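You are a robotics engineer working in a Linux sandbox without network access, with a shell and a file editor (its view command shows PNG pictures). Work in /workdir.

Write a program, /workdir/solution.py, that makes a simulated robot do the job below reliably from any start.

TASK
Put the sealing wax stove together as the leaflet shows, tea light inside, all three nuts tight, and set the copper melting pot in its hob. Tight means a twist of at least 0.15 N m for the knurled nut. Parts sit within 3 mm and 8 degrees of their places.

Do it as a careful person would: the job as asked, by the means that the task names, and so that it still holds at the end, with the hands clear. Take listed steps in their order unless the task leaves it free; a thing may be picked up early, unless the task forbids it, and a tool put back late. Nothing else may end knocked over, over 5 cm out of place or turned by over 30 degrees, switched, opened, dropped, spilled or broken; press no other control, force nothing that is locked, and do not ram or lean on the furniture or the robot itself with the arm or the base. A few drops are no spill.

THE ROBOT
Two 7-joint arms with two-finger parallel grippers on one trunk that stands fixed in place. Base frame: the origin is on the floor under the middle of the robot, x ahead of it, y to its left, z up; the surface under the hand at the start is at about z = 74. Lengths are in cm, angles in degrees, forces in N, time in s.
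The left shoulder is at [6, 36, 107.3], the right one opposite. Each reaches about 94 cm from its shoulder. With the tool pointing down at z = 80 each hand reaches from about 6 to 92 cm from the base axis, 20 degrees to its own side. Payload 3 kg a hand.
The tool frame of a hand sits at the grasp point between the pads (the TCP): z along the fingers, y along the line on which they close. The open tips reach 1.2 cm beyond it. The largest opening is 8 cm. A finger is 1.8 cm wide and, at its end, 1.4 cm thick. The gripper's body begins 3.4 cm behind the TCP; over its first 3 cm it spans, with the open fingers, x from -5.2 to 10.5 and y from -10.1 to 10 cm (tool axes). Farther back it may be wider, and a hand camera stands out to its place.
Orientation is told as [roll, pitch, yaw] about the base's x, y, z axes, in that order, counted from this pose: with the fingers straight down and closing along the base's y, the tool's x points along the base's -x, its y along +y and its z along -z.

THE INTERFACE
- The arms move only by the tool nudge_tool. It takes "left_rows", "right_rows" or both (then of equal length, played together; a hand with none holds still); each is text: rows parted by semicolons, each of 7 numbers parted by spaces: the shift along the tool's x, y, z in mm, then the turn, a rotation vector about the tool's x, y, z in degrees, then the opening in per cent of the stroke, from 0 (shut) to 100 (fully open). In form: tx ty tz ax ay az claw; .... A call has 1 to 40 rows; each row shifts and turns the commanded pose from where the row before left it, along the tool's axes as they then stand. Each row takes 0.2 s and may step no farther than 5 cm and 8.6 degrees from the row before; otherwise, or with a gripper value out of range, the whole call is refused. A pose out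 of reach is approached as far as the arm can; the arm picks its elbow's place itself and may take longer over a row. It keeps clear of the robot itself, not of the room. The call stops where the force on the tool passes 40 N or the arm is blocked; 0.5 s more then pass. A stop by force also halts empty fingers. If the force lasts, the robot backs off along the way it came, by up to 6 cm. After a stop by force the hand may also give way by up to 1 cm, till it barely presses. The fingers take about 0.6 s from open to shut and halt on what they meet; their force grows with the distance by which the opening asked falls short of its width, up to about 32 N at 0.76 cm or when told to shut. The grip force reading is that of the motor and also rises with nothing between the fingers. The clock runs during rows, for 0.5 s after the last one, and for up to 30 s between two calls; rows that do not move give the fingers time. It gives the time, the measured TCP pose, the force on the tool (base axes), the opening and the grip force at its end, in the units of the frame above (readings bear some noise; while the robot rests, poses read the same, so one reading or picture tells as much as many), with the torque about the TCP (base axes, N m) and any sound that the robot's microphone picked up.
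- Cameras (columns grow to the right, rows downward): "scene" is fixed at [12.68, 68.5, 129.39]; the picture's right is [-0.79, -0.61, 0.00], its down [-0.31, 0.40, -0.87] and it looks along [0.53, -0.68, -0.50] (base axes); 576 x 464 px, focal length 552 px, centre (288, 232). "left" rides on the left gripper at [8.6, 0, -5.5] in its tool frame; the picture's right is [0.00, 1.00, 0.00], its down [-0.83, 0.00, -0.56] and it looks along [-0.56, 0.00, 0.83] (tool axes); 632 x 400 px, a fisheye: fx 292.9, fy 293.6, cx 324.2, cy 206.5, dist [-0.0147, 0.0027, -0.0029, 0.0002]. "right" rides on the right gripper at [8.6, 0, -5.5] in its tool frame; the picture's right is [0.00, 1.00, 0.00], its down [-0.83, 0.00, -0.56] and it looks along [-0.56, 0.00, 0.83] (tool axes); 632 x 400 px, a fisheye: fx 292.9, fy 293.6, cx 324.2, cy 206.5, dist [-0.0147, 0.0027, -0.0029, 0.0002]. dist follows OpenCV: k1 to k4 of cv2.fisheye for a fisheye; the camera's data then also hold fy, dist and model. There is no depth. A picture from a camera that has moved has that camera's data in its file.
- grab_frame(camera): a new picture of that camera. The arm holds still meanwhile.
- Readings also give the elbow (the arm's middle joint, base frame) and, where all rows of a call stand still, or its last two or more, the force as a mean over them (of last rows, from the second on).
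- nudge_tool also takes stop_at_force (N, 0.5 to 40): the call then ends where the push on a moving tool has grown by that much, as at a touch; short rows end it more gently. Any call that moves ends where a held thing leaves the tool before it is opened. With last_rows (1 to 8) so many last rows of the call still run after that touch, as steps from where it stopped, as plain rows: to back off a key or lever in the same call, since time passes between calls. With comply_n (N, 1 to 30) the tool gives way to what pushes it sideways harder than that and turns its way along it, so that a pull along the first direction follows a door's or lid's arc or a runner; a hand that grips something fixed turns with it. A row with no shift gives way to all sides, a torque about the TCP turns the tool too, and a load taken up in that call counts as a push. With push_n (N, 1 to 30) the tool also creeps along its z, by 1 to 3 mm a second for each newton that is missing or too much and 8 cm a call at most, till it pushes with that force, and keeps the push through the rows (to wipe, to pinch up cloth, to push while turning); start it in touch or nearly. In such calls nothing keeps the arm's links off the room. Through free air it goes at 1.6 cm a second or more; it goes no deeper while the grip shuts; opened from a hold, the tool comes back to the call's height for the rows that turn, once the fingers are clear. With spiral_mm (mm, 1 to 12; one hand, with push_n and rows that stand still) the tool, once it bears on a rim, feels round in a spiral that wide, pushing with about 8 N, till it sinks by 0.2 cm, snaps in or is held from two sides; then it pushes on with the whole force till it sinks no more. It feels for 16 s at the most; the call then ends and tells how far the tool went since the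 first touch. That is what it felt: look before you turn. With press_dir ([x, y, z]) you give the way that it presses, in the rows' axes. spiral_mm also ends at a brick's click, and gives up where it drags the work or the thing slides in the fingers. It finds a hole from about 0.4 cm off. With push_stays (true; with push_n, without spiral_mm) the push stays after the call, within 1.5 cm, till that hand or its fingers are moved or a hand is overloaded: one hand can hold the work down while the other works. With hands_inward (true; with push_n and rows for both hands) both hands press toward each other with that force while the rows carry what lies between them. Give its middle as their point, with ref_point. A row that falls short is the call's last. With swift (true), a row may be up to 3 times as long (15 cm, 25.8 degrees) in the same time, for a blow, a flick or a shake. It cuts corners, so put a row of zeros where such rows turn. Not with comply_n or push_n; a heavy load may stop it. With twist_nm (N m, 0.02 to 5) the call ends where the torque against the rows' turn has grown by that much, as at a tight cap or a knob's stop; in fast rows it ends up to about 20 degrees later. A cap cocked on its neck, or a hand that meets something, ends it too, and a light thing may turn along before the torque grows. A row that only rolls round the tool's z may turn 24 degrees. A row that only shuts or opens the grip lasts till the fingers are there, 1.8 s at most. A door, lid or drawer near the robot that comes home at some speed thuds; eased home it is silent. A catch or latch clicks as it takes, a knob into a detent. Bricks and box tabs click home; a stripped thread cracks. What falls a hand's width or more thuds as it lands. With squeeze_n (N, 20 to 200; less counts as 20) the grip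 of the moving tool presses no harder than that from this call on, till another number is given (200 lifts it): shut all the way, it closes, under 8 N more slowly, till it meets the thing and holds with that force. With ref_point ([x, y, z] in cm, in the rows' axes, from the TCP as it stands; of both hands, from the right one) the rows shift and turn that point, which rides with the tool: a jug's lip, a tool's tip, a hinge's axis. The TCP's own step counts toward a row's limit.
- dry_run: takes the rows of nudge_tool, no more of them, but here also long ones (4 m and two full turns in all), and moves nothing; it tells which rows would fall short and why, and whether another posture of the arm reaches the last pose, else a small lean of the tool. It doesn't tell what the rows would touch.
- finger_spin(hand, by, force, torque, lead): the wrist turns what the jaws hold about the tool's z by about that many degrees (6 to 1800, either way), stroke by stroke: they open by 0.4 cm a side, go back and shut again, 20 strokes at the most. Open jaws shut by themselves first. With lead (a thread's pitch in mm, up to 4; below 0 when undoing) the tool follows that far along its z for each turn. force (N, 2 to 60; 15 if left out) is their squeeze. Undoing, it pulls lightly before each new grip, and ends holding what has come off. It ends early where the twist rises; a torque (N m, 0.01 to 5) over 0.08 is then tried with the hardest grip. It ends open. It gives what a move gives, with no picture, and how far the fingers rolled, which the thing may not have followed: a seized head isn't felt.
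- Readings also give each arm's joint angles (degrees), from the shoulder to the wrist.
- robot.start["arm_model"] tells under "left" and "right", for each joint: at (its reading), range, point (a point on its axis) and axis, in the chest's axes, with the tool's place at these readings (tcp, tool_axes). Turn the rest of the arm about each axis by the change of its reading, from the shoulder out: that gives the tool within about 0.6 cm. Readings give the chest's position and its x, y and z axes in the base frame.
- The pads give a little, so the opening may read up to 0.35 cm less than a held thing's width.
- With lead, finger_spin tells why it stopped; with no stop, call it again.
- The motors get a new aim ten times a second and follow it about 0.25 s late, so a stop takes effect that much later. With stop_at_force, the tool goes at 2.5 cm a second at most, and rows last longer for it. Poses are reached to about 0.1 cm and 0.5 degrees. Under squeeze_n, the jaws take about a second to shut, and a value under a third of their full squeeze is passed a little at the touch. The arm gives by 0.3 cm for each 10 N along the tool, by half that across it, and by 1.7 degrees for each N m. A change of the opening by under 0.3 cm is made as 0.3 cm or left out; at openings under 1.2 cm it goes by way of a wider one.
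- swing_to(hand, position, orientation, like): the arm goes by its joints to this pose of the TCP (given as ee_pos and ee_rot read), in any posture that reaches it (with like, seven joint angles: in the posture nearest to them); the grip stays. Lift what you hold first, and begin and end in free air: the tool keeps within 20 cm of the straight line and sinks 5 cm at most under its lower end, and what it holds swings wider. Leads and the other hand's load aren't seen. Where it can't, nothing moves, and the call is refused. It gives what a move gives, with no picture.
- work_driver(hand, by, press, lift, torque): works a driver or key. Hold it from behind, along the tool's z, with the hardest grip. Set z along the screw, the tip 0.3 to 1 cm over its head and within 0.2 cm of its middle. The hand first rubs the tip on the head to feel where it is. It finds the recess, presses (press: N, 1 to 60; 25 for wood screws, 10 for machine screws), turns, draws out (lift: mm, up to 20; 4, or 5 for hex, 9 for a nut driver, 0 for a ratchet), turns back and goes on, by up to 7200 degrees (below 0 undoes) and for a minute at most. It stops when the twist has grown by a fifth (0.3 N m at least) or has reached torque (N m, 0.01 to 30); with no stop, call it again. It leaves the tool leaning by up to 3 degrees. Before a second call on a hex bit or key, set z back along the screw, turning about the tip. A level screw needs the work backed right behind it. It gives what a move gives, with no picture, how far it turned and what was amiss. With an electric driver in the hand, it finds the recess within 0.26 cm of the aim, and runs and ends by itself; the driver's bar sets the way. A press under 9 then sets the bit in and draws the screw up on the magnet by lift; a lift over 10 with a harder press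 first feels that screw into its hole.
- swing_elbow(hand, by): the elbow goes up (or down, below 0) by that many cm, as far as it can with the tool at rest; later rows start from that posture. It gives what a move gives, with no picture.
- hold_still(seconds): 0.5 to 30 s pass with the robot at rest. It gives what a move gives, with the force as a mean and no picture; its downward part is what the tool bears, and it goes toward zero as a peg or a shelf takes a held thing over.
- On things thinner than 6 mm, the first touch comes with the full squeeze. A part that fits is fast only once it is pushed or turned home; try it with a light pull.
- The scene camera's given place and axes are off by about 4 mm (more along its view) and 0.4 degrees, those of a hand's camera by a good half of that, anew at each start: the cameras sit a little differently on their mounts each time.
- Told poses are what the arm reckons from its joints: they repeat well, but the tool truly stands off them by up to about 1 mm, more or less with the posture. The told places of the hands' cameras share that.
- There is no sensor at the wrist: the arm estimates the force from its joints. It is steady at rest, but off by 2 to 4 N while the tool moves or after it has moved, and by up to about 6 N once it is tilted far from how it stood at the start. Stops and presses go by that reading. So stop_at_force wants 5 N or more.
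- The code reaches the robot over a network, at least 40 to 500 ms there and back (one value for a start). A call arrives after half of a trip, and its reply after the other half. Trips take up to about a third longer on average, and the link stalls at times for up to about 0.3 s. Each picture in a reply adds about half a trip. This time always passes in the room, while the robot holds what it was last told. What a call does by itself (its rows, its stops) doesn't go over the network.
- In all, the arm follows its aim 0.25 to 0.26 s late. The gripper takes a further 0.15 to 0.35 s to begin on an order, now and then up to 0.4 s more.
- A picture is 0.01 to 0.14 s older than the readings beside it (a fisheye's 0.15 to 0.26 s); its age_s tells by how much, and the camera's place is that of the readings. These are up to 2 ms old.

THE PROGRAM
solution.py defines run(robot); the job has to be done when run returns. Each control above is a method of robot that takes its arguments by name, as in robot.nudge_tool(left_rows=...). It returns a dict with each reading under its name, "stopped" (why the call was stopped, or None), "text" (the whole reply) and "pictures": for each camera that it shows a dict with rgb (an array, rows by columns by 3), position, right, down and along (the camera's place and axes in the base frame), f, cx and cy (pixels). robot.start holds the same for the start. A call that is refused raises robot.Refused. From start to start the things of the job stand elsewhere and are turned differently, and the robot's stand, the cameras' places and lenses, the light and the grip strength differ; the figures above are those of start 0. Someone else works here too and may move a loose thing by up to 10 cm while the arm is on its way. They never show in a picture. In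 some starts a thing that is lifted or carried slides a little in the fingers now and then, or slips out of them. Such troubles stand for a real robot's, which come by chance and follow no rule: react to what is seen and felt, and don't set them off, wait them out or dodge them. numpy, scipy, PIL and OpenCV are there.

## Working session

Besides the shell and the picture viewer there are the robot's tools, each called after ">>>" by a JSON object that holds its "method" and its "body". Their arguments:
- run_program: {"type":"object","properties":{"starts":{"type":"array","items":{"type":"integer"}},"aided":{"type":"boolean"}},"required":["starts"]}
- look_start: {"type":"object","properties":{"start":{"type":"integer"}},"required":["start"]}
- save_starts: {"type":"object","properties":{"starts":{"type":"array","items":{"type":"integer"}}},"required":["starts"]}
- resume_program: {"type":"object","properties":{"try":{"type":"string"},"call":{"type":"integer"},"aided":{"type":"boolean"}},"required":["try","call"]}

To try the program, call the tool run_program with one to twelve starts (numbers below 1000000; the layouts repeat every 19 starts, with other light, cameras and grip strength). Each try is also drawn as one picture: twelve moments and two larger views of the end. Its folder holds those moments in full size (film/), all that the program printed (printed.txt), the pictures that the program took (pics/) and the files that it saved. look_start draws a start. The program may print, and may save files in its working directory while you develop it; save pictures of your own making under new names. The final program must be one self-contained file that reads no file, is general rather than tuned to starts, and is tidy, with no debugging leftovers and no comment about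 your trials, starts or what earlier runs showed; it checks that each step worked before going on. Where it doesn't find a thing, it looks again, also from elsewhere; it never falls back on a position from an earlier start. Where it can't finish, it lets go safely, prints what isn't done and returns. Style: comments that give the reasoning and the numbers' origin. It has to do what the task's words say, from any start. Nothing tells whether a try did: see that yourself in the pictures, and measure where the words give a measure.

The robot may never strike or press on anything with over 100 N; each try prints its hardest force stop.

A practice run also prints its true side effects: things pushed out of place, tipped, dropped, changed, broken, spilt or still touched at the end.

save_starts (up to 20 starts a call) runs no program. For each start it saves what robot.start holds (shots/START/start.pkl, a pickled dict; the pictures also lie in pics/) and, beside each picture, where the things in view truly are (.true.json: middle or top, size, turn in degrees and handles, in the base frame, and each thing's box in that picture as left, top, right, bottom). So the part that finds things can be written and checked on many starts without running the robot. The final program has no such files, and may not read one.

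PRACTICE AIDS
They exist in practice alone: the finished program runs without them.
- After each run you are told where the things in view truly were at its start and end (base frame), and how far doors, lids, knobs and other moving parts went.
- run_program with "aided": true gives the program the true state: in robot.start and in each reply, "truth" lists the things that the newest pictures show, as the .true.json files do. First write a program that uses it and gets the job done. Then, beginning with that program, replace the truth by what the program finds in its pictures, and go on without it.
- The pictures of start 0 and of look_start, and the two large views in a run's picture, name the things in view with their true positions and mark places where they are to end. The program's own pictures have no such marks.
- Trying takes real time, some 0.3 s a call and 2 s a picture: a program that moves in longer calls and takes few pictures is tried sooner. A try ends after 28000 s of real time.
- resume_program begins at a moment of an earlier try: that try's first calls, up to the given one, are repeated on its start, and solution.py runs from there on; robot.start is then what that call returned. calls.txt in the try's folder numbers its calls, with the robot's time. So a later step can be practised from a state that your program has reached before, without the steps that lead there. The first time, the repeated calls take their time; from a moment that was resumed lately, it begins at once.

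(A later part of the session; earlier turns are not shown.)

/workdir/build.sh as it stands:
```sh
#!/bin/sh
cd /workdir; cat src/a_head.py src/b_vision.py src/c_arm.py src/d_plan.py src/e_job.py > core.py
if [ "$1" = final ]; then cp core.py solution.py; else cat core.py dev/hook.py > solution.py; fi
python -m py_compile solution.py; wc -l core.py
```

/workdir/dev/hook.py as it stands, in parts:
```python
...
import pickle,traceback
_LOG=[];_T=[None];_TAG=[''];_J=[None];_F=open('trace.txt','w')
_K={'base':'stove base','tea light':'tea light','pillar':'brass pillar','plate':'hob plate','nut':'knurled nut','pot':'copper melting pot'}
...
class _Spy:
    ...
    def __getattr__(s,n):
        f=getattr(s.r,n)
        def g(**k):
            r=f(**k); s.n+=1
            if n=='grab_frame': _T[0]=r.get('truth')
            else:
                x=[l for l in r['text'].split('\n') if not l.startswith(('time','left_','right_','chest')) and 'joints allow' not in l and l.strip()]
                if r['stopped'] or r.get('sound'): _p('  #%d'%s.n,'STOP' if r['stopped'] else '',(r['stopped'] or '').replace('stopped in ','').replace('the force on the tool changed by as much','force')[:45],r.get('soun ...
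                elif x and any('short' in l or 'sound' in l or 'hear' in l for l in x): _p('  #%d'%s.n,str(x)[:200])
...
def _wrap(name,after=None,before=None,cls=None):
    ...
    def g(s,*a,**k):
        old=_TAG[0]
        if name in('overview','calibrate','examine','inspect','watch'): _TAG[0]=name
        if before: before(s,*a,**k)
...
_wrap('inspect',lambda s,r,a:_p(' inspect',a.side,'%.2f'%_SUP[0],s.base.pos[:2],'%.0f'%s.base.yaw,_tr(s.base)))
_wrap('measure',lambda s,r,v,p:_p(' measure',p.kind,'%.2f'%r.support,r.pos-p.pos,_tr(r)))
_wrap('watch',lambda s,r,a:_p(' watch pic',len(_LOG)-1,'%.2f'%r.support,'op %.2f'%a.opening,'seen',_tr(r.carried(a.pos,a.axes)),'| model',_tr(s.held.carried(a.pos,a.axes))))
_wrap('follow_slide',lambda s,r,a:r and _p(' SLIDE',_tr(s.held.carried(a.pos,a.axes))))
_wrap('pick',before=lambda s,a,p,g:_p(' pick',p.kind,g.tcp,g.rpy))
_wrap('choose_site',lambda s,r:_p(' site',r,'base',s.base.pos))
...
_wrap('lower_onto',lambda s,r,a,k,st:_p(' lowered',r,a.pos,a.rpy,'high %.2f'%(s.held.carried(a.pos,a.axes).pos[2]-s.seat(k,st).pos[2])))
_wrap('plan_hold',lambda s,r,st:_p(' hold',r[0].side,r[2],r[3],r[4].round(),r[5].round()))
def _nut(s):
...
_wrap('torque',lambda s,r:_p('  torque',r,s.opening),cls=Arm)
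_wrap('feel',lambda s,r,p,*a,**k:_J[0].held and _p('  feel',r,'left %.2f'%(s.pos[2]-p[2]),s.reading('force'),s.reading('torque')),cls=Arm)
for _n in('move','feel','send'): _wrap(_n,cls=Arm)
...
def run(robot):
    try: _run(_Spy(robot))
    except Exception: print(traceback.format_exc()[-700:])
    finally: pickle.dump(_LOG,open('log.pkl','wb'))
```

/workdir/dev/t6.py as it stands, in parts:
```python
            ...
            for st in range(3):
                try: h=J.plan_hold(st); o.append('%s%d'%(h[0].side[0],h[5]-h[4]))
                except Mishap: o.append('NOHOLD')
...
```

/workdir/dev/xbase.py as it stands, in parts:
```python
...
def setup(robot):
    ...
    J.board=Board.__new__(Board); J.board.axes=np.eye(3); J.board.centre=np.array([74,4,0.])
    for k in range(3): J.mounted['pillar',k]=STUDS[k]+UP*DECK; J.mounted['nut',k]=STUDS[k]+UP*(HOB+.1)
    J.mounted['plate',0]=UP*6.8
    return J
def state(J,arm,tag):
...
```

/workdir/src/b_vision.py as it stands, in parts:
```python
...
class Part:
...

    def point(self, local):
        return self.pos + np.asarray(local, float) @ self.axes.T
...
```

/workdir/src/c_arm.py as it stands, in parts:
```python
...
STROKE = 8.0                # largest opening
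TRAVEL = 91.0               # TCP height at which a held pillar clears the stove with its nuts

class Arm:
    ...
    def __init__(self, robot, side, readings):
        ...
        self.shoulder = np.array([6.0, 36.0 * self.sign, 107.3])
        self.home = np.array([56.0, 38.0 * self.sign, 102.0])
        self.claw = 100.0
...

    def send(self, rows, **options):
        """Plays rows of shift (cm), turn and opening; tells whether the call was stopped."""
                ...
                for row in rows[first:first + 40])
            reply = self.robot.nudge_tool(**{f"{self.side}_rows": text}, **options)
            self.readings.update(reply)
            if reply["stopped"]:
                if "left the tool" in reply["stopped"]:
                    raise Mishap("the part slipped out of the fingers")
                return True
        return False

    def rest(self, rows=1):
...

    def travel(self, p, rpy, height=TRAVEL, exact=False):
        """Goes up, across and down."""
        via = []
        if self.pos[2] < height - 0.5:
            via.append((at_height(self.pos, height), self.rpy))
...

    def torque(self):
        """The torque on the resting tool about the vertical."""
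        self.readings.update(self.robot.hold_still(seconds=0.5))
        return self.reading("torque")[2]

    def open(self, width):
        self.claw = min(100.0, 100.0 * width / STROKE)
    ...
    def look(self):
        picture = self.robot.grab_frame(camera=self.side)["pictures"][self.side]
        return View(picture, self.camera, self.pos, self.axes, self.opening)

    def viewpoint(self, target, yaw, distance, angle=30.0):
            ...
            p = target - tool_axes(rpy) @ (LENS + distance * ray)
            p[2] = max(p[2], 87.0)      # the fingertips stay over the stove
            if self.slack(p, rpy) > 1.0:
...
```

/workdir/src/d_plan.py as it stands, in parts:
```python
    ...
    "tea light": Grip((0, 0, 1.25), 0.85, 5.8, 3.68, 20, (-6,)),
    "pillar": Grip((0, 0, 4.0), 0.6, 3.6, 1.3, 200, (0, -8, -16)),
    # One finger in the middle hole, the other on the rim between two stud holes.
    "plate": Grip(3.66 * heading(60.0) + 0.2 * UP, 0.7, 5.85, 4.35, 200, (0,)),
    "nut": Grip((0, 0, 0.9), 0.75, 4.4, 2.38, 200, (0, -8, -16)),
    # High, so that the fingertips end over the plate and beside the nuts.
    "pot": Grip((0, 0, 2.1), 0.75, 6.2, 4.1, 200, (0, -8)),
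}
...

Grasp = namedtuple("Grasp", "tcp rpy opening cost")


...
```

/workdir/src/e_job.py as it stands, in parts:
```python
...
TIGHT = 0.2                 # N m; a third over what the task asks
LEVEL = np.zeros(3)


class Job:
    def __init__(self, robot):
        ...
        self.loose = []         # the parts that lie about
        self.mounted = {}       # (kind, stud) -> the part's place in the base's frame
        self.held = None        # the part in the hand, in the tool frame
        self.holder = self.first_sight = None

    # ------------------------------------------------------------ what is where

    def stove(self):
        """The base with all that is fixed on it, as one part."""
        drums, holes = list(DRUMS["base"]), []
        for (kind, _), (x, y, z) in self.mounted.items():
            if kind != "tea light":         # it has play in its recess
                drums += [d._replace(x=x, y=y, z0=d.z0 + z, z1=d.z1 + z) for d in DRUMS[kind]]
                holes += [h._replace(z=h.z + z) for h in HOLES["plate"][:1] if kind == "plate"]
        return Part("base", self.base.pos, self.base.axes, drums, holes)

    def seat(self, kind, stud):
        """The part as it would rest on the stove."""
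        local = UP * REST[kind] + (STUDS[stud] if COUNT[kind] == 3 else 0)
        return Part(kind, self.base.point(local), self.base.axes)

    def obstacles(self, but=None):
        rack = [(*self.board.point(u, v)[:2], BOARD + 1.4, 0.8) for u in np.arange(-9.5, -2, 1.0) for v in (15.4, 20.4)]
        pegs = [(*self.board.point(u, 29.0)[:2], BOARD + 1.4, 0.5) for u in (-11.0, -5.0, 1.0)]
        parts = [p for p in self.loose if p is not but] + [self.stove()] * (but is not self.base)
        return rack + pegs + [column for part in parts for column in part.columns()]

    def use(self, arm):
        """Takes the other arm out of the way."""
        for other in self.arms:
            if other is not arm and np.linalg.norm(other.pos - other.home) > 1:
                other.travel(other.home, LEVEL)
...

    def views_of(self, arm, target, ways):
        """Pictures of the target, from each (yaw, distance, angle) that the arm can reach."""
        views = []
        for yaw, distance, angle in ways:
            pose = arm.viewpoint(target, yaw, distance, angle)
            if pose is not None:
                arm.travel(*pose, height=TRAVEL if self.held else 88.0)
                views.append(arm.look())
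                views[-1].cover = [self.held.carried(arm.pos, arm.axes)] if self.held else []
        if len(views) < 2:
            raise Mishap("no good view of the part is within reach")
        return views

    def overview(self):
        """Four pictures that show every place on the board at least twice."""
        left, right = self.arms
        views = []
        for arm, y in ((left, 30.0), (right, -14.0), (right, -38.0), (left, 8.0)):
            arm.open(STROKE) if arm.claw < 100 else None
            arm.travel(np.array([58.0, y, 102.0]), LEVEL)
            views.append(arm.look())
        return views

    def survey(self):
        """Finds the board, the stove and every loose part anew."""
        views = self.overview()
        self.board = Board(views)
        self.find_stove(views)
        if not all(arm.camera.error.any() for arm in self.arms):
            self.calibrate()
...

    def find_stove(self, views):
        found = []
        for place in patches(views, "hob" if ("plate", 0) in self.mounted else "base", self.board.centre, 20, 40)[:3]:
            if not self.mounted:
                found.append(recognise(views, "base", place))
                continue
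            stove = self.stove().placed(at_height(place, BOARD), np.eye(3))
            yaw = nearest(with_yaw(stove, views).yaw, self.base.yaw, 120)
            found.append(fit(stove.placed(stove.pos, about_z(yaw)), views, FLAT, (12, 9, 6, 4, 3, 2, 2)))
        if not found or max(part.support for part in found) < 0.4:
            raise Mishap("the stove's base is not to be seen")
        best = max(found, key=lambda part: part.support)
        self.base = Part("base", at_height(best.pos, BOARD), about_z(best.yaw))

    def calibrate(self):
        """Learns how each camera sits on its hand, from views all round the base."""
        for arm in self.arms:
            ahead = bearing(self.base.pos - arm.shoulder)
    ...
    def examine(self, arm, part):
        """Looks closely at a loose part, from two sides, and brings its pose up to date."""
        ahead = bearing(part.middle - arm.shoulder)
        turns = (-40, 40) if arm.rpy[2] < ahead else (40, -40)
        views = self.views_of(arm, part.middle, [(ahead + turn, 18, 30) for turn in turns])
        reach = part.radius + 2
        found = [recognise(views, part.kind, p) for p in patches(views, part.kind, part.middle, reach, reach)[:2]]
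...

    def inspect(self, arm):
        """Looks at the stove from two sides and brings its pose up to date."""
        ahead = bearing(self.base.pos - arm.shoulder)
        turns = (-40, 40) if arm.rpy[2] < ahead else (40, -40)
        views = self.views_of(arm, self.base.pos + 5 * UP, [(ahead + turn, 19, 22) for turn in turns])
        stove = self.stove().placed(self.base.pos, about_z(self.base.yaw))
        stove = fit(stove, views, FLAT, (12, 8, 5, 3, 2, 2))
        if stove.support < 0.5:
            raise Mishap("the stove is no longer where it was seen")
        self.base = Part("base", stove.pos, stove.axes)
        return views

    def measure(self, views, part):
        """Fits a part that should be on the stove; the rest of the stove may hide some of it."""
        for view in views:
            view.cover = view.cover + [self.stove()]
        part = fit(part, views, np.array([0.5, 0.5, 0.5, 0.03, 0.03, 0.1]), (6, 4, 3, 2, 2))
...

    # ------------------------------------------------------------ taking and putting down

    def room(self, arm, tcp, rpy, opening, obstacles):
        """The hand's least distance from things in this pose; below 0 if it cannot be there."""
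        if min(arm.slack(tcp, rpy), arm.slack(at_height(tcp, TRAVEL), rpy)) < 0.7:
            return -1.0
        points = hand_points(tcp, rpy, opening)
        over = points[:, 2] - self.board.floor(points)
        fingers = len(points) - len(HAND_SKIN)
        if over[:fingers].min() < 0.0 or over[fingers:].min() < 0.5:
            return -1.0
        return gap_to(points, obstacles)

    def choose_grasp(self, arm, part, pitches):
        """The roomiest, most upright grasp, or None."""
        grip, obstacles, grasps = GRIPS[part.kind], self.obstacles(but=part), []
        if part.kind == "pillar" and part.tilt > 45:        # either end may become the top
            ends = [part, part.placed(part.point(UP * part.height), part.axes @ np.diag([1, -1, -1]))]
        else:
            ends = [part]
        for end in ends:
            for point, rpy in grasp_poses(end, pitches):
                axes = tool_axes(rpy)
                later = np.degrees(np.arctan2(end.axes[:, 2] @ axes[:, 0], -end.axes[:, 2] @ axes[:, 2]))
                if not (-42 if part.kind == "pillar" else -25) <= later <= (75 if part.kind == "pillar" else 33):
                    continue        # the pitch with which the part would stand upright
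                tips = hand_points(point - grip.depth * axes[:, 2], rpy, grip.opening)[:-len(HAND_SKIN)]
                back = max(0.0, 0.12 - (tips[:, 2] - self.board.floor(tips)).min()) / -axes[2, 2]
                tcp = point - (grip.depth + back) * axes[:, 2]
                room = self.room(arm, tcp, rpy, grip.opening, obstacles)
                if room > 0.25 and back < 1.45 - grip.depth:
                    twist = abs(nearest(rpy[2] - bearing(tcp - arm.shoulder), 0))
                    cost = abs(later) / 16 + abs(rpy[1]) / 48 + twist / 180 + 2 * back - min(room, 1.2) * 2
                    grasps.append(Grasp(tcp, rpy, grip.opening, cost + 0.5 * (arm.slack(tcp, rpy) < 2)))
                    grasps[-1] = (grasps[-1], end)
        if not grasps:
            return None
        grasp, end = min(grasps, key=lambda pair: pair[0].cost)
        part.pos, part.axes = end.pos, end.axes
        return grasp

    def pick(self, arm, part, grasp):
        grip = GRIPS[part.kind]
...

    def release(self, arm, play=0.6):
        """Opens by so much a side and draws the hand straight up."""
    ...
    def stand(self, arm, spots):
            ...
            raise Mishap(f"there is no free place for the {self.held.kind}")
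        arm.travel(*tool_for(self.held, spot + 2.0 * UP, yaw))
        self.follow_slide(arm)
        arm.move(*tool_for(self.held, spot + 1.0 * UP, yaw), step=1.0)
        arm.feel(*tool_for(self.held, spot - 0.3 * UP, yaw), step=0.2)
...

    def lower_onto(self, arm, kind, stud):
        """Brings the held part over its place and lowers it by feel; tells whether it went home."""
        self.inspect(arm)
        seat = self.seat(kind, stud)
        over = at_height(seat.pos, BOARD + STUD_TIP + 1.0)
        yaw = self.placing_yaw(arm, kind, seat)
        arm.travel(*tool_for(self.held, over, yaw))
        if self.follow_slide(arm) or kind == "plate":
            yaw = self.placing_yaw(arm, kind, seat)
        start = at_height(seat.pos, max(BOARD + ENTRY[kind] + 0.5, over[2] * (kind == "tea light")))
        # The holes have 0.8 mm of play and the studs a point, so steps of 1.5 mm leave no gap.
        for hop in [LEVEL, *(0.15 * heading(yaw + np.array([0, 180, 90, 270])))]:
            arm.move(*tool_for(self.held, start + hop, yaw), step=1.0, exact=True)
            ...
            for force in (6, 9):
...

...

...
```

```bash
cd /workdir && cp -r src src_v1 && python - <<'E'
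def sub(p,pairs):
    s=open(p).read()
    for a,b in pairs:
        assert s.count(a)==1,(p,a[:60],s.count(a))
        s=s.replace(a,b)
    open(p,'w').write(s)
def between(p,a,b,new):
    s=open(p).read(); i=s.index(a); j=s.index(b,i); open(p,'w').write(s[:i]+new+s[j:])

sub('src/c_arm.py',[
("        self.home = np.array([56.0, 38.0 * self.sign, 102.0])","        self.home = np.array([56.0, 36.0 * self.sign, 102.0])"),
('''            reply = self.robot.nudge_tool(**{f"{self.side}_rows": text}, **options)
            self.readings.update(reply)
            if reply["stopped"]:
                if "left the tool" in reply["stopped"]:
                    raise Mishap("the part slipped out of the fingers")
                return True
        return False
''','''            if self.call(self.robot.nudge_tool, **{f"{self.side}_rows": text}, **options):
                return True
        return False
'''),
('''    def send(self, rows, **options):''','''    def call(self, control, **arguments):
        """Runs one of the robot's controls; tells whether it was stopped."""
        try:
            reply = control(**arguments)
        except self.robot.Refused as refusal:
            raise Mishap(f"the robot refused a move: {refusal}") from refusal
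        self.readings.update(reply)
        if "left the tool" in (reply["stopped"] or ""):
            raise Mishap("the part slipped out of the fingers")
        return bool(reply["stopped"])

    def send(self, rows, **options):'''),
('''    def travel(self, p, rpy, height=TRAVEL, exact=False):
        """Goes up, across and down."""
        via = []
''','''    def raise_elbow(self):
        """The elbow creeps sideways as the hand turns. Upright, it is clear of wall and other arm."""
        sideways = unit(np.cross(UP, self.pos - 20.7 * self.axes[:, 2] - self.shoulder))
        if abs((self.reading("elbow") - self.shoulder) @ sideways) > 8:
            self.call(self.robot.swing_elbow, hand=self.side, by=25)

    def travel(self, p, rpy, height=TRAVEL, exact=False):
        """Goes up, across and down."""
        if self.pos[2] > TRAVEL - 2 and self.claw > 0:
            self.raise_elbow()
        via = []
'''),
("TRAVEL = 91.0               # TCP height at which a held pillar clears the stove with its nuts","TRAVEL = 88.0               # TCP height at which the fingertips clear the stove by 3"),
('''    def torque(self):
        """The torque on the resting tool about the vertical."""
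        self.readings.update(self.robot.hold_still(seconds=0.5))
        return self.reading("torque")[2]

''',''),
('''        picture = self.robot.grab_frame(camera=self.side)["pictures"][self.side]
        return View(picture, self.camera, self.pos, self.axes, self.opening)
''','''        picture = self.robot.grab_frame(camera=self.side)["pictures"][self.side]
        return View(picture, self.camera, self.pos, self.axes, self.opening)
'''),
("p[2] = max(p[2], 87.0)      # the fingertips stay over the stove","p[2] = max(p[2], TRAVEL)"),
])
sub('src/d_plan.py',[
('"pillar": Grip((0, 0, 4.0), 0.6,','"pillar": Grip((0, 0, 3.5), 0.3,'),
('0.2 * UP, 0.7, 5.85','0.2 * UP, 0.3, 5.85'),
('"nut": Grip((0, 0, 0.9), 0.75,','"nut": Grip((0, 0, 0.9), 0.55,'),
('''    # High, so that the fingertips end over the plate and beside the nuts.
    "pot": Grip((0, 0, 2.1), 0.75,''','''    # High, so that the fingertips end half a centimetre over the plate.
    "pot": Grip((0, 0, 2.0), 0.5,'''),
('''Grasp = namedtuple("Grasp", "tcp rpy opening cost")
''','''Grasp = namedtuple("Grasp", "tcp rpy")
'''),
])
p='src/e_job.py'
between(p,"TIGHT = ","class Job",'''PITCH = 0.1
TIGHT = 0.18                # N m; a fifth over what the task asks, for the reading's noise
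CARRY = BOARD + STUD_TIP + 1.3      # height of a carried part's underside; it may slide by 0.9
LEVEL = np.zeros(3)


''')
between(p,"        self.mounted = {}","    def obstacles",'''        self.mounted = {}       # (kind, stud) -> the part's place in the base's frame
        self.unsure = None      # (kind, stud) of a part that may have got there but was not yet seen
        self.held = None        # the part in the hand, in the tool frame
        self.holder = None

    # ------------------------------------------------------------ what is where

    def stove(self, more=None):
        """The base with all that is fixed on it, as one part."""
        places = dict(self.mounted)
        if more:
            places[more] = self.base.local(self.seat(*more).pos)
        drums, holes = list(DRUMS["base"]), []
        for (kind, _), (x, y, z) in places.items():
            if kind != "tea light":         # it has play in its recess
                drums += [d._replace(x=x, y=y, z0=d.z0 + z, z1=d.z1 + z) for d in DRUMS[kind]]
            if kind == "plate":
                holes.append(HOLES[kind][0]._replace(z=HOB))
        return Part("base", self.base.pos, self.base.axes, drums, holes)

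    def stoves(self):
        """The ways the stove may look now."""
        return [self.stove()] + [self.stove(self.unsure)] * bool(self.unsure)

    def seat(self, kind, stud):
        """The part as it would rest on the stove."""
        local = UP * REST[kind] + (STUDS[stud] if COUNT[kind] == 3 else 0)
        return Part(kind, self.base.point(local), self.base.axes)

''')
between(p,"    def views_of","    def survey",'''    def views_of(self, arm, target, ways):
        """Pictures of the target, from each (yaw, distance, angle) that the arm can reach."""
        views = []
        for yaw, distance, angle in ways:
            pose = arm.viewpoint(target, yaw, distance, angle)
            if pose is not None:
                arm.travel(*pose)
                views.append(arm.look())
        if len(views) < 2:
            raise Mishap("no good view of the part is within reach")
        return views

    def both_sides(self, arm, target, distance, angle):
        """Two pictures of the target, 80 degrees apart."""
        ahead = bearing(target - arm.shoulder)
        turns = (-40, 40) if arm.rpy[2] < ahead else (40, -40)
        return self.views_of(arm, target, [(ahead + turn, distance, angle) for turn in turns])

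    def overview(self):
        """Four pictures that show every place on the board at least twice."""
        left, right = self.arms
        views = []
        for arm, y in ((left, 30.0), (right, -14.0), (right, -36.0), (left, 8.0)):
            arm.claw = 100.0
            arm.travel(np.array([56.0, y, 102.0]), LEVEL)
            views.append(arm.look())
        return views

''')
between(p,"    def find_stove","    def calibrate",'''    def find_stove(self, views):
        found = []
        if not self.mounted:
            found = [recognise(views, "base", p) for p in patches(views, "base", self.board.centre, 20, 40)[:3]]
        else:
            for stove in self.stoves():
                for place in patches(views, "hob" if stove.holes else "base", self.board.centre, 20, 40)[:3]:
                    guess = stove.placed(at_height(place, BOARD), np.eye(3))
                    yaw = nearest(with_yaw(guess, views).yaw, self.base.yaw, 120)
                    for axes in (self.base.axes, about_z(yaw)):
                        found.append(fit(guess.placed(guess.pos, axes), views, FLAT, (12, 9, 6, 4, 3, 2, 2)))
        if not found or max(part.support for part in found) < 0.4:
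            raise Mishap("the stove's base is not to be seen")
        best = max(found, key=lambda part: part.support)
        self.base = Part("base", at_height(best.pos, BOARD), about_z(best.yaw))

''')
between(p,"        ahead = bearing(part.middle - arm.shoulder)","        reach = part.radius + 2","        views = self.both_sides(arm, part.middle, 18, 30)\n")
between(p,"    def inspect","    def measure",'''    def inspect(self, arm):
        """Looks at the stove from two sides and brings its pose up to date."""
        views = self.both_sides(arm, self.base.pos + 5 * UP, 19, 22)
        self.locate(views, (12, 8, 5, 3, 2, 2))
        return views

    def locate(self, views, reaches):
        """The hand's told height is off by up to 0.1, which a single view would take for a shift."""
        doubt = np.array([1.0, 1.0, 0.1, 1e-4, 1e-4, 0.1])
        fits = [fit(s.placed(at_height(s.pos, BOARD), about_z(s.yaw)), views, doubt, reaches) for s in self.stoves()]
        stove = max(fits, key=lambda s: s.support)
        if stove.support < 0.5:
            raise Mishap("the stove is no longer where it was seen")
        self.base = Part("base", at_height(stove.pos, BOARD), stove.axes)

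''')
between(p,"    def measure","    # ------------------------------------------------------------ taking",'''    def measure(self, arm, key, seat):
        """Where a part that should be on the stove is, in the base's frame; None if it is not there."""
        local = self.base.local(seat.pos)
        views = self.inspect(arm)
        others = dict(self.mounted)
        self.mounted.pop(key, None)
        for view in views:
            view.cover = [self.stove()]
        self.mounted = others
        guess = seat.placed(self.base.point(local), self.base.axes)
        part = fit(guess, views, np.array([0.5, 0.5, 0.5, 0.03, 0.03, 0.1]), (7, 5, 4, 3, 2, 2))
        return self.base.local(part.pos) if part.support > 0.5 and span(part.pos, guess.pos) < 0.25 else None

''')
between(p,"    def room","    def release",'''    def room(self, arm, tcp, rpy, opening, obstacles):
        """The hand's least distance from things in this pose; below 0 if it cannot be there."""
        if min(arm.slack(tcp, rpy), arm.slack(at_height(tcp, TRAVEL + 1), rpy)) < 0.7:
            return -1.0
        points = hand_points(tcp, rpy, opening)
        body = points[-len(HAND_SKIN):]
        if (body[:, 2] - self.board.floor(body)).min() < 0.5:
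            return -1.0
        return gap_to(points, obstacles)

    def choose_grasp(self, arm, part, pitches):
        """The roomiest, most upright grasp, or None."""
        grip, obstacles, options = GRIPS[part.kind], self.obstacles(but=part), []
        ends, (least, most) = [part], (-25, 33)
        if part.kind == "pillar":
            least, most = -42, 75
            if part.tilt > 45:          # either end may become the top
                ends.append(part.placed(part.point(UP * part.height), part.axes @ np.diag([1, -1, -1])))
        for end in ends:
            for point, rpy in grasp_poses(end, pitches):
                axes = tool_axes(rpy)
                later = np.degrees(np.arctan2(end.axes[:, 2] @ axes[:, 0], -end.axes[:, 2] @ axes[:, 2]))
                if not least <= later <= most:
                    continue            # the pitch with which the part would stand upright
                tips = hand_points(point - grip.depth * axes[:, 2], rpy, grip.opening)[:-len(HAND_SKIN)]
                back = max(0.0, 0.12 - (tips[:, 2] - self.board.floor(tips)).min()) / -axes[2, 2]
                tcp = point - (grip.depth + back) * axes[:, 2]
                room = self.room(arm, tcp, rpy, grip.opening, obstacles)
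                if room > 0.25 and back < 1.45 - grip.depth:
                    twist = abs(nearest(rpy[2] - bearing(tcp - arm.shoulder), 0))
                    cost = abs(later) / 16 + abs(rpy[1]) / 48 + twist / 180 + 2 * back - 2 * min(room, 1.2)
                    options.append((cost + 0.5 * (arm.slack(tcp, rpy) < 2), Grasp(tcp, rpy), end))
        if not options:
            return None
        _, grasp, end = min(options, key=lambda option: option[0])
        part.pos, part.axes = end.pos, end.axes
        return grasp

    def pick(self, arm, part, grasp):
        grip = GRIPS[part.kind]
        arm.claw = 100 * grip.opening / STROKE
        # Fast to where the tips still clear a pillar that may have been put in the way, then by feel.
        arm.travel(at_height(grasp.tcp, max(grasp.tcp[2] + 3, 82.0)), grasp.rpy, exact=True)
        seen = fit(part.close_up(), [arm.look()], np.array([0.3, 0.3, 0.1, 0.01, 0.01, 0.03]), (6, 4, 3, 2))
        if seen.support < 0.4 or span(seen.middle, part.middle) > 0.4:
            raise Mishap(f"the {part.kind} has been moved")
        if arm.feel(grasp.tcp, grasp.rpy, force=7) and arm.pos[2] > grasp.tcp[2] + 0.25:
            raise Mishap(f"the fingers met something on their way down to the {part.kind}")
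        held = part.within(arm.pos, arm.axes)
        arm.shut(grip.squeeze)
        if abs(arm.opening - grip.width) > 0.3:
            raise Mishap(f"the fingers did not close on the {part.kind}")
        points = [held.point(about_z(third) @ grip.point) for third in (0, 120, 240)]
        held.pos[1] -= min(points, key=np.linalg.norm)[1]        # the jaws centre what they grip
        self.held, self.holder = held, arm
        if part is not self.base:
            self.loose.remove(part)
        arm.move(arm.pos + 1.0 * UP, step=0.5)

    def watch(self, arm):
        """Checks that the part is still held and takes up any way that it has slid; gives the picture.

        It slides by its weight, that is downward; a pillar may also swing between the pads.
        """
        view = arm.look()
        part = self.held.carried(view.tcp, view.axes)
        doubt = np.array([0.04, 0.04, 0.15, 0.005, 0.06 if part.kind == "pillar" else 0.005, 0.03])
        shape = part.close_up()
        seen = max((fit(shape.placed(part.pos - drop * UP, part.axes), [view], doubt, (4, 3, 2, 2), view.axes)
                    for drop in np.arange(-0.4, 1.3, 0.2)), key=lambda p: p.support)
        if abs(arm.opening - GRIPS[part.kind].width) > 0.3 or seen.support < 0.45:
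            raise Mishap(f"the {part.kind} is not in the fingers as it should be")
        if abs(seen.pos[2] - part.pos[2]) > 0.2 or seen.axes[:, 2] @ part.axes[:, 2] < np.cos(np.radians(2.5)):
            part = part.placed(seen.pos, seen.axes)
            self.held = part.within(view.tcp, view.axes)
        view.cover = [part]
        return view

    def carry(self, arm, pos, yaw):
        """Takes the held part there at a height that clears the stove."""
        tcp, rpy = tool_for(self.held, pos, yaw)
        arm.travel(tcp, rpy, height=tcp[2] - pos[2] + CARRY + 0.5, exact=True)

''')
sub(p,[('''        arm.travel(*tool_for(self.held, spot + 2.0 * UP, yaw))
        self.follow_slide(arm)
''','''        self.carry(arm, spot + 2.0 * UP, yaw)
        self.watch(arm)
''')])
between(p,"    def lower_onto","    # ------------------------------------------------------------ the whole",'''    def lower_onto(self, arm, kind, stud):
        """Brings the held part over its place and lowers it by feel; tells whether it went home."""
        seat = self.seat(kind, stud)
        self.carry(arm, at_height(seat.pos, CARRY), self.placing_yaw(arm, kind, seat))
        # Seen from here, the stove's place shares the arm's own error with the held part's.
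        self.locate([self.watch(arm)], (9, 7, 5, 3, 2, 2))
        self.unsure = kind, stud
        seat = self.seat(kind, stud)
        yaw = self.placing_yaw(arm, kind, seat)
        entry = BOARD + ENTRY[kind]
        # The holes have 0.8 mm of play and the studs a point, so steps of 1.5 mm leave no gap.
        for hop in [LEVEL, *(0.15 * heading(yaw + np.array([0, 180, 90, 270])))]:
            start = CARRY if kind == "tea light" else entry + 0.6      # the hand must clear the studs
            arm.move(*tool_for(self.held, at_height(seat.pos + hop, start), yaw), step=1.0, exact=True)
            for force in (6, 9):
                met = arm.feel(*tool_for(self.held, seat.pos + hop - 0.25 * UP, yaw), step=0.3, force=force)
                if met:
                    self.watch(arm)
                bottom = self.held.carried(arm.pos, arm.axes).pos[2]
                if bottom < seat.pos[2] + 0.27:
                    return True
                if abs(bottom - entry) < 0.5:
                    break               # it bears on the rim or the stud's tip
            arm.move(*tool_for(self.held, at_height(seat.pos + hop, max(start, bottom + 0.5)), yaw), step=1.0)
        self.unsure = None
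        return False

    def is_seated(self, arm, kind, stud):
        seat = self.seat(kind, stud)
        local = self.base.local(seat.pos)
        place = self.measure(arm, (kind, stud), seat)
        self.unsure = None
        if place is None or abs(place[2] - local[2]) > 0.35:
            return False
        self.mounted[kind, stud] = local
        return True

    def mount(self, kind, stud):
        if self.unsure and self.is_seated(self.best_arm(self.base.pos), kind, stud):
            return
        arm = self.take(kind)
        if not any(self.lower_onto(arm, kind, stud) for _ in range(3)):
            raise Mishap(f"the {kind} would not go into its place")
        self.release(arm, 0.25 if kind == "pot" else 0.55)
        if not self.is_seated(arm, kind, stud):
            raise Mishap(f"the {kind} does not sit in its place")

    # ------------------------------------------------------------ the nuts

    def nut_tcp(self, stud):
        """The fingertips are 0.4 over the plate, so the pads cover the knurl all the way down."""
        return self.base.point(STUDS[stud] + UP * (HOB + 1.6))

    def around_nut(self, arm, stud, yaw):
        """Brings the open fingers down round a nut."""
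        tcp, rpy = self.nut_tcp(stud), np.array([0.0, 0.0, yaw])
        arm.claw = 100 * AROUND_NUT / STROKE
        arm.travel(tcp + 2.5 * UP, rpy, exact=True)
        if arm.feel(tcp, rpy, force=7) and arm.pos[2] > tcp[2] + 0.3:
            raise Mishap("the fingers met something on their way down to the nut")

    def stroke(self, arm, stud, start, sweep, squeeze):
        """Takes a new grip on the nut and turns it; gives the twist that it withstood at the end.

        The arm's torque reading drifts as it moves, but not as the fingers open, so the step in
        it is the twist.
        """
        if abs(arm.rpy[2] - start) > 3:
            arm.roll(arm.rpy[2] - start)
        if np.linalg.norm(arm.pos - self.nut_tcp(stud)) > 0.15 or np.abs(arm.rpy[:2]).max() > 1:
            arm.move(self.nut_tcp(stud), (0, 0, start))
        arm.shut(squeeze)
        if abs(arm.opening - GRIPS["nut"].width) > 0.3:
            raise Mishap("the fingers did not close on the nut")
        if arm.roll(sweep):
            raise Mishap("the hand met something while it turned the nut")
        twist = arm.reading("torque")[2]
        arm.open(AROUND_NUT)
        return twist - arm.reading("torque")[2]

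    def run_down(self, stud):
        """Turns a nut till it is about a turn from the plate. If it bit, it would spin the stove along."""
        key = "nut", stud
        arm = min(self.arms, key=lambda a: span(a.pos, self.base.pos))      # it saw the stove last
        turns = (self.mounted[key][2] - HOB) / PITCH - 1.2
        if turns > 0.2:
            strokes = int(turns * 360 / 260) + 1
            sweep = turns * 360 / strokes
            start = arm.mid_yaw(self.nut_tcp(stud)) + sweep / 2
            self.around_nut(self.use(arm), stud, start)
            for _ in range(strokes):
                self.mounted[key] = self.mounted[key] - UP * PITCH * sweep / 360
                self.stroke(arm, stud, start, sweep, 26)
        place = self.measure(arm, key, Part("nut", self.base.point(self.mounted[key])))
        if place is None:
            raise Mishap("the nut is not to be seen on its stud")
        if place[2] > HOB + 0.4:
            self.mounted[key] = STUDS[stud] + UP * min(place[2] - PITCH, REST["nut"])
            raise Mishap("the nut has not run down its thread")

    def plan_hold(self, stud):
        """Which hand turns the nut and through which yaws, and how the other holds the stove.

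        The holding hand leans far away from the turning one, camera outward, and presses on
        another nut with the edge of its shut fingertips. There a pillar bears the push; anywhere
        else it would tip the loose plate against the turning nut and jam it.
        """
        tcp, plans = self.nut_tcp(stud), []
        for other in {0, 1, 2} - {stud}:
            spot = self.base.point(self.mounted["nut", other] + UP * 1.4)
            obstacles = [c for c in self.obstacles() if span(np.array(c), spot) > 0.5]
            for worker, helper in (self.arms, self.arms[::-1]):
                if worker.slack(tcp, LEVEL) < 0.7:
                    continue
                yaws = worker.mid_yaw(tcp) + np.arange(-130, 131, 10)
                for outward in helper.sign * np.arange(50, 151, 10):
                    aside = abs(nearest(outward - bearing(spot - tcp), 0))
                    for pitch in (-62, -52) if aside < 50 else ():
                        rpy = np.array([0.0, pitch, outward + 180])
                        press = spot - tool_axes(rpy) @ (0.9, 0, 1.2)
                        if self.room(helper, press, rpy, 0.0, obstacles) < 0.6:
                            continue
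                        free = hand_gaps(hand_points(press, rpy, 0.0), tcp, yaws) > 1.0
                        runs = np.split(np.arange(len(yaws)), np.flatnonzero(np.diff(free)) + 1)
                        for low, high in (yaws[r[[0, -1]]] for r in runs if free[r[0]] and len(r) > 4):
                            merit = min(high - low, 90) + 5 * min(worker.slack(tcp, LEVEL), 4)
                            merit -= aside / 3 + abs(abs(outward) - 105) / 2
                            plans.append((merit, Hold(worker, low, high, helper, press, rpy)))
        if not plans:
            raise Mishap("the stove cannot be held where it stands")
        return max(plans, key=lambda plan: plan[0])[1]

    def tighten(self, stud):
        """Turns on till the pads slip on the knurl, which they do at 0.2 to 0.3 N m."""
        self.inspect(self.use(self.plan_hold(stud).worker))
        worker, low, high, helper, press, rpy = self.plan_hold(stud)
        sweep = min(high - low, 90)
        self.around_nut(self.use(worker), stud, (low + high) / 2)
        # The holding hand leans only once it is well away from the wall.
        outside = press - 10 * heading(rpy[2]) + 7 * UP
        upright = (at_height(press - 16 * heading(rpy[2]), 95.0) + (0, 6 * helper.sign, 0), rpy * (0, 0.4, 1))
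        helper.claw = 0.0
        helper.move(press + 1.2 * UP, rpy, via=[upright, (outside, rpy)], exact=True)
        helper.feel(press - 0.6 * UP, rpy, step=0.2)
        firm = turned = 0
        try:
            helper.send(helper.rest(3), push_n=12, push_stays=True, press_dir=(helper.axes.T @ -UP).round(3).tolist())
            while firm < 2 and turned < 3 * 360:
                if abs(helper.pos[2] - press[2]) > 0.7:
                    raise Mishap("the holding hand does not rest on its nut")
                angle = 30 if firm else sweep
                firm += self.stroke(worker, stud, (low + high + angle) / 2, angle, 200) > TIGHT
                turned += angle
        finally:
            worker.open(AROUND_NUT)
            helper.move(helper.pos + 1.5 * UP, step=0.5)
            helper.move(helper.home, LEVEL, via=[(outside, rpy), upright])
        if firm < 2:
            raise Mishap("the nut does not come tight")
        self.mounted["nut", stud] = STUDS[stud] + UP * HOB

''')
sub(p,[("LEVEL = np.zeros(3)\n",'''AROUND_NUT = 3.8            # opening with which the fingers turn freely round a nut
LEVEL = np.zeros(3)

Hold = namedtuple("Hold", "worker low high helper press rpy")
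'''),
('''                if count and step == self.mount and self.is_seated(self.best_arm(self.base.pos), *details):
                    return
''',''),
("                if count or not self.loose and not self.mounted:","                if count or self.site is None:"),
('''        steps += [(f"nut {k + 1}", self.mount, "nut", k) for k in range(3)]
''','''        for k in range(3):
            steps += [(f"nut {k + 1}", self.mount, "nut", k), (f"running down nut {k + 1}", self.run_down, k)]
'''),
("            if arm.pos[2] < 87:","            if arm.pos[2] < TRAVEL - 1:"),("at_height(arm.pos, 88.0)","at_height(arm.pos, TRAVEL)"),
])
sub('src/b_vision.py',[('''    def point(self, local):''','''    def close_up(self):
        """From near by, in the hand's shadow, a tea light shows as a plain cup with its lip."""
        return Part(self.kind, self.pos, self.axes, [Drum("any", 1.85, 0, 1.65)]) if self.kind == "tea light" else self

    def point(self, local):''')])

p='dev/hook.py'
between(p,"_wrap('measure'","_wrap('pick'",'''_wrap('measure',lambda s,r,a,k,st:_p(' measure',k,'%.2f'%_SUP[0],r if r is None else r-s.base.local(st.pos)))
_H=[None]
_wrap('watch',lambda s,r,a:_p(' watch pic',len(_LOG)-1,'op %.2f'%a.opening,'' if s.held is _H[0] else 'SLIDE %s'%(s.held.pos-_H[0].pos),_tr(s.held.carried(a.pos,a.axes))),before=lambda s,a:_H.__setitem__(0,s.held))
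_wrap('locate',lambda s,r,v,re:len(v)==1 and _p(' locate %.2f'%_SUP[0],_tr(s.base)))
''')
between(p,"_wrap('plan_hold'","_wrap('feel'",'''_wrap('plan_hold',lambda s,r,st:_p(' hold',r.worker.side,r.press,r.rpy,r.low.round(),r.high.round()))
def _nut(s):
    if not _T[0]: return ''
    J=_J[0]; J.robot.grab_frame(camera=s.side); b=[t for t in _T[0] if t['name']=='stove base']; n=[t for t in _T[0] if t['name']=='knurled nut']
    if not b or not n: return ''
    n=min(n,key=lambda t:np.linalg.norm(t['centre']-s.pos)); return 'nut %s rel %d base %d'%(n['centre']-s.pos,(n['yaw']-b[0]['yaw'])%360,b[0]['yaw'])
_N=[0]
def _stroke(s,r,a,st,start,sw,sq):
    _N[0]+=1; _p('  stroke %.0f twist %.2f'%(sw,r),a.reading('force'),_nut(a) if sq>100 or _N[0]%7==0 else '')
_wrap('stroke',_stroke)
''')
sub(p,[("        def g(**k):\n            r=f(**k); s.n+=1\n","""        if n=='Refused': return f
        def g(**k):
            if s.n>_MAXCALLS: raise KeyboardInterrupt('too many calls')
            r=f(**k); s.n+=1
            if n!='grab_frame': _E.append((s.n,n,r['time'],{q:r[q] for q in r if q.endswith(('elbow','angles','ee_pos','ee_rot'))}))
            if n=='swing_elbow': _p('  elbow',k['hand'],r[k['hand']+'_elbow'])
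"""),("_LOG=[];","_MAXCALLS=1000;_E=[];_LOG=[];"),("except Exception: print","except BaseException: print"),
("finally: pickle.dump(_LOG,open('log.pkl','wb'))","finally: pickle.dump(_LOG,open('log.pkl','wb')); pickle.dump(_E,open('arms.pkl','wb'))"),
("'inspect','watch'): _TAG","'inspect','watch','pick'): _TAG"),("[:45],r.get","[:22 if 'force on' in (r['stopped'] or '') else 200],r.get"),
("_wrap('pick',before=lambda s,a,p,g:_p(' pick',p.kind,g.tcp,g.rpy))","_wrap('pick',lambda s,r,a,p,g:_p(' picked, hover support %.2f'%_SUP[0]),before=lambda s,a,p,g:_p(' pick',p.kind,g.tcp,g.rpy))")])
sub('dev/t6.py',[("h[0].side[0],h[5]-h[4]))","h.worker.side[0],h.high-h.low)+'/%d/%d'%(h.rpy[2]-180,h.rpy[1]))")])
E
./build.sh; python dev/t6.py
```

```text
1361 core.py
0 [70.93  0.23] BASE [  0. -23.] | shift tea light t25 [-24. 360.] 181 | nut p-16 | r70/60/-62 | r79/100/-62 | l80/-90/-62 3s
1 [66.5   1.46] clear nut [ 0 30] | BASE [-8. 41.] | l70/-80/-62 | r70/110/-62 | l80/-110/-62 4s
2 [65.5  5.6] pillar p-8 | nut p-8 | l80/-70/-62 | r80/110/-62 | l80/-120/-62 3s
3 [ 61.8 -11.6] BASE [ 0. 18.] | l80/-50/-62 | r70/100/-62 | l80/-100/-62 4s
4 [61.5 -6. ] BASE [ 0. 38.] | shift nut t49 [ 48. 180.] 491 | l80/-90/-62 | r80/100/-62 | l80/-140/-62 4s
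5 [71.  0.] BASE [ 0. -9.] | r79/130/-62 | l80/-110/-62 | r80/70/-62 3s
6 [63.5  8.4] r80/140/-62 | l80/-100/-62 | r80/90/-62 4s
7 [67.2  4. ] pillar p-8 | nut p-16 | l80/-150/-62 | l79/-100/-62 | r80/100/-62 4s
8 [61.5 -1. ] BASE [ 0. 19.] | l70/-100/-62 | r70/100/-62 | r70/120/-62 4s
9 [67.18 -1.03] BASE [  0. -61.] | pillar p-8 | r70/60/-62 | r80/100/-62 | l80/-80/-62 4s
10 [ 60.73 -14.34] BASE [ 0. 17.] | r80/110/-62 | l70/-110/-62 | r70/80/-62 4s
11 [62.2 -5.5] clear pillar [ 0 30] | BASE [ 0. 35.] | l80/-140/-62 | l80/-90/-62 | r79/100/-62 4s
12 [67.3  0. ] clear pillar [ 0 30] | BASE [  0. -35.] | shift nut t49 [ 48. 180.] 299 | shift nut t49 [ 48. 180.] 311 | l80/-120/-62 | r80/70/-62 | r80/130/-62 4s
13 [61.65 -0.02] BASE [ 0. 30.] | l69/-100/-62 | l70/-50/-62 | r70/100/-62 4s
14 [ 61.38 -12.22] BASE [ 0. 24.] | nut p-8 | l80/-50/-62 | r80/80/-62 | l79/-100/-62 4s
15 [61.46 -7.92] BASE [  0. -27.] | shift tea light t27 [-24. 360.] 131 | nut p-16 | l80/-110/-62 | r80/80/-62 | r80/120/-62 4s
16 [61.5 -1. ] BASE [ 0. 32.] | r80/100/-62 | l70/-100/-62 | l70/-50/-62 4s
17 [ 61.5 -10.5] clear nut [ 0 45] | BASE [ 0. 36.] | r80/120/-62 | l80/-110/-62 | l70/-80/-62 4s
18 [61.6 -8. ] BASE [ 0. 16.] | pillar p-8 | shift nut t34 [-24. 360.] 184 | r80/130/-62 | l70/-120/-62 | l70/-60/-62 3s
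```

```bash
cd /workdir && python - <<'E'
exec(open('/dev/stdin').read()) if 0 else None
def sub(p,pairs):
    s=open(p).read()
    for a,b in pairs:
        assert s.count(a)==1,(p,a[:60],s.count(a))
        s=s.replace(a,b)
    open(p,'w').write(s)
sub('src/e_job.py',[('''        """Takes the held part there at a height that clears the stove."""
        tcp, rpy = tool_for(self.held, pos, yaw)
        arm.travel(tcp, rpy, height=tcp[2] - pos[2] + CARRY + 0.5, exact=True)
''','''        """Takes the held part there, no higher than the things beside its way ask for."""
        tcp, rpy = tool_for(self.held, pos, yaw)
        columns = np.array(self.obstacles(but=self.base if self.held.kind == "base" else None))
        near = (span(np.linspace(arm.pos, tcp, 20)[:, None], columns) - columns[:, 3]).min(0) < 13
        bottom = max([BOARD + 1, *columns[near, 2]]) + 1.8
        arm.travel(tcp, rpy, height=max(bottom + tcp[2] - pos[2], arm.pos[2], tcp[2]), exact=True)
''')])
E
cat > dev/ed.py <<'E'
def sub(p,pairs):
    s=open(p).read()
    for a,b in pairs:
        assert s.count(a)==1,(p,a[:60],s.count(a))
        s=s.replace(a,b)
    open(p,'w').write(s)
def between(p,a,b,new):
    s=open(p).read(); i=s.index(a); j=s.index(b,i); open(p,'w').write(s[:i]+new+s[j:])
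E
./build.sh; python -m pyflakes core.py 2>/dev/null
```

```text
1364 core.py
```

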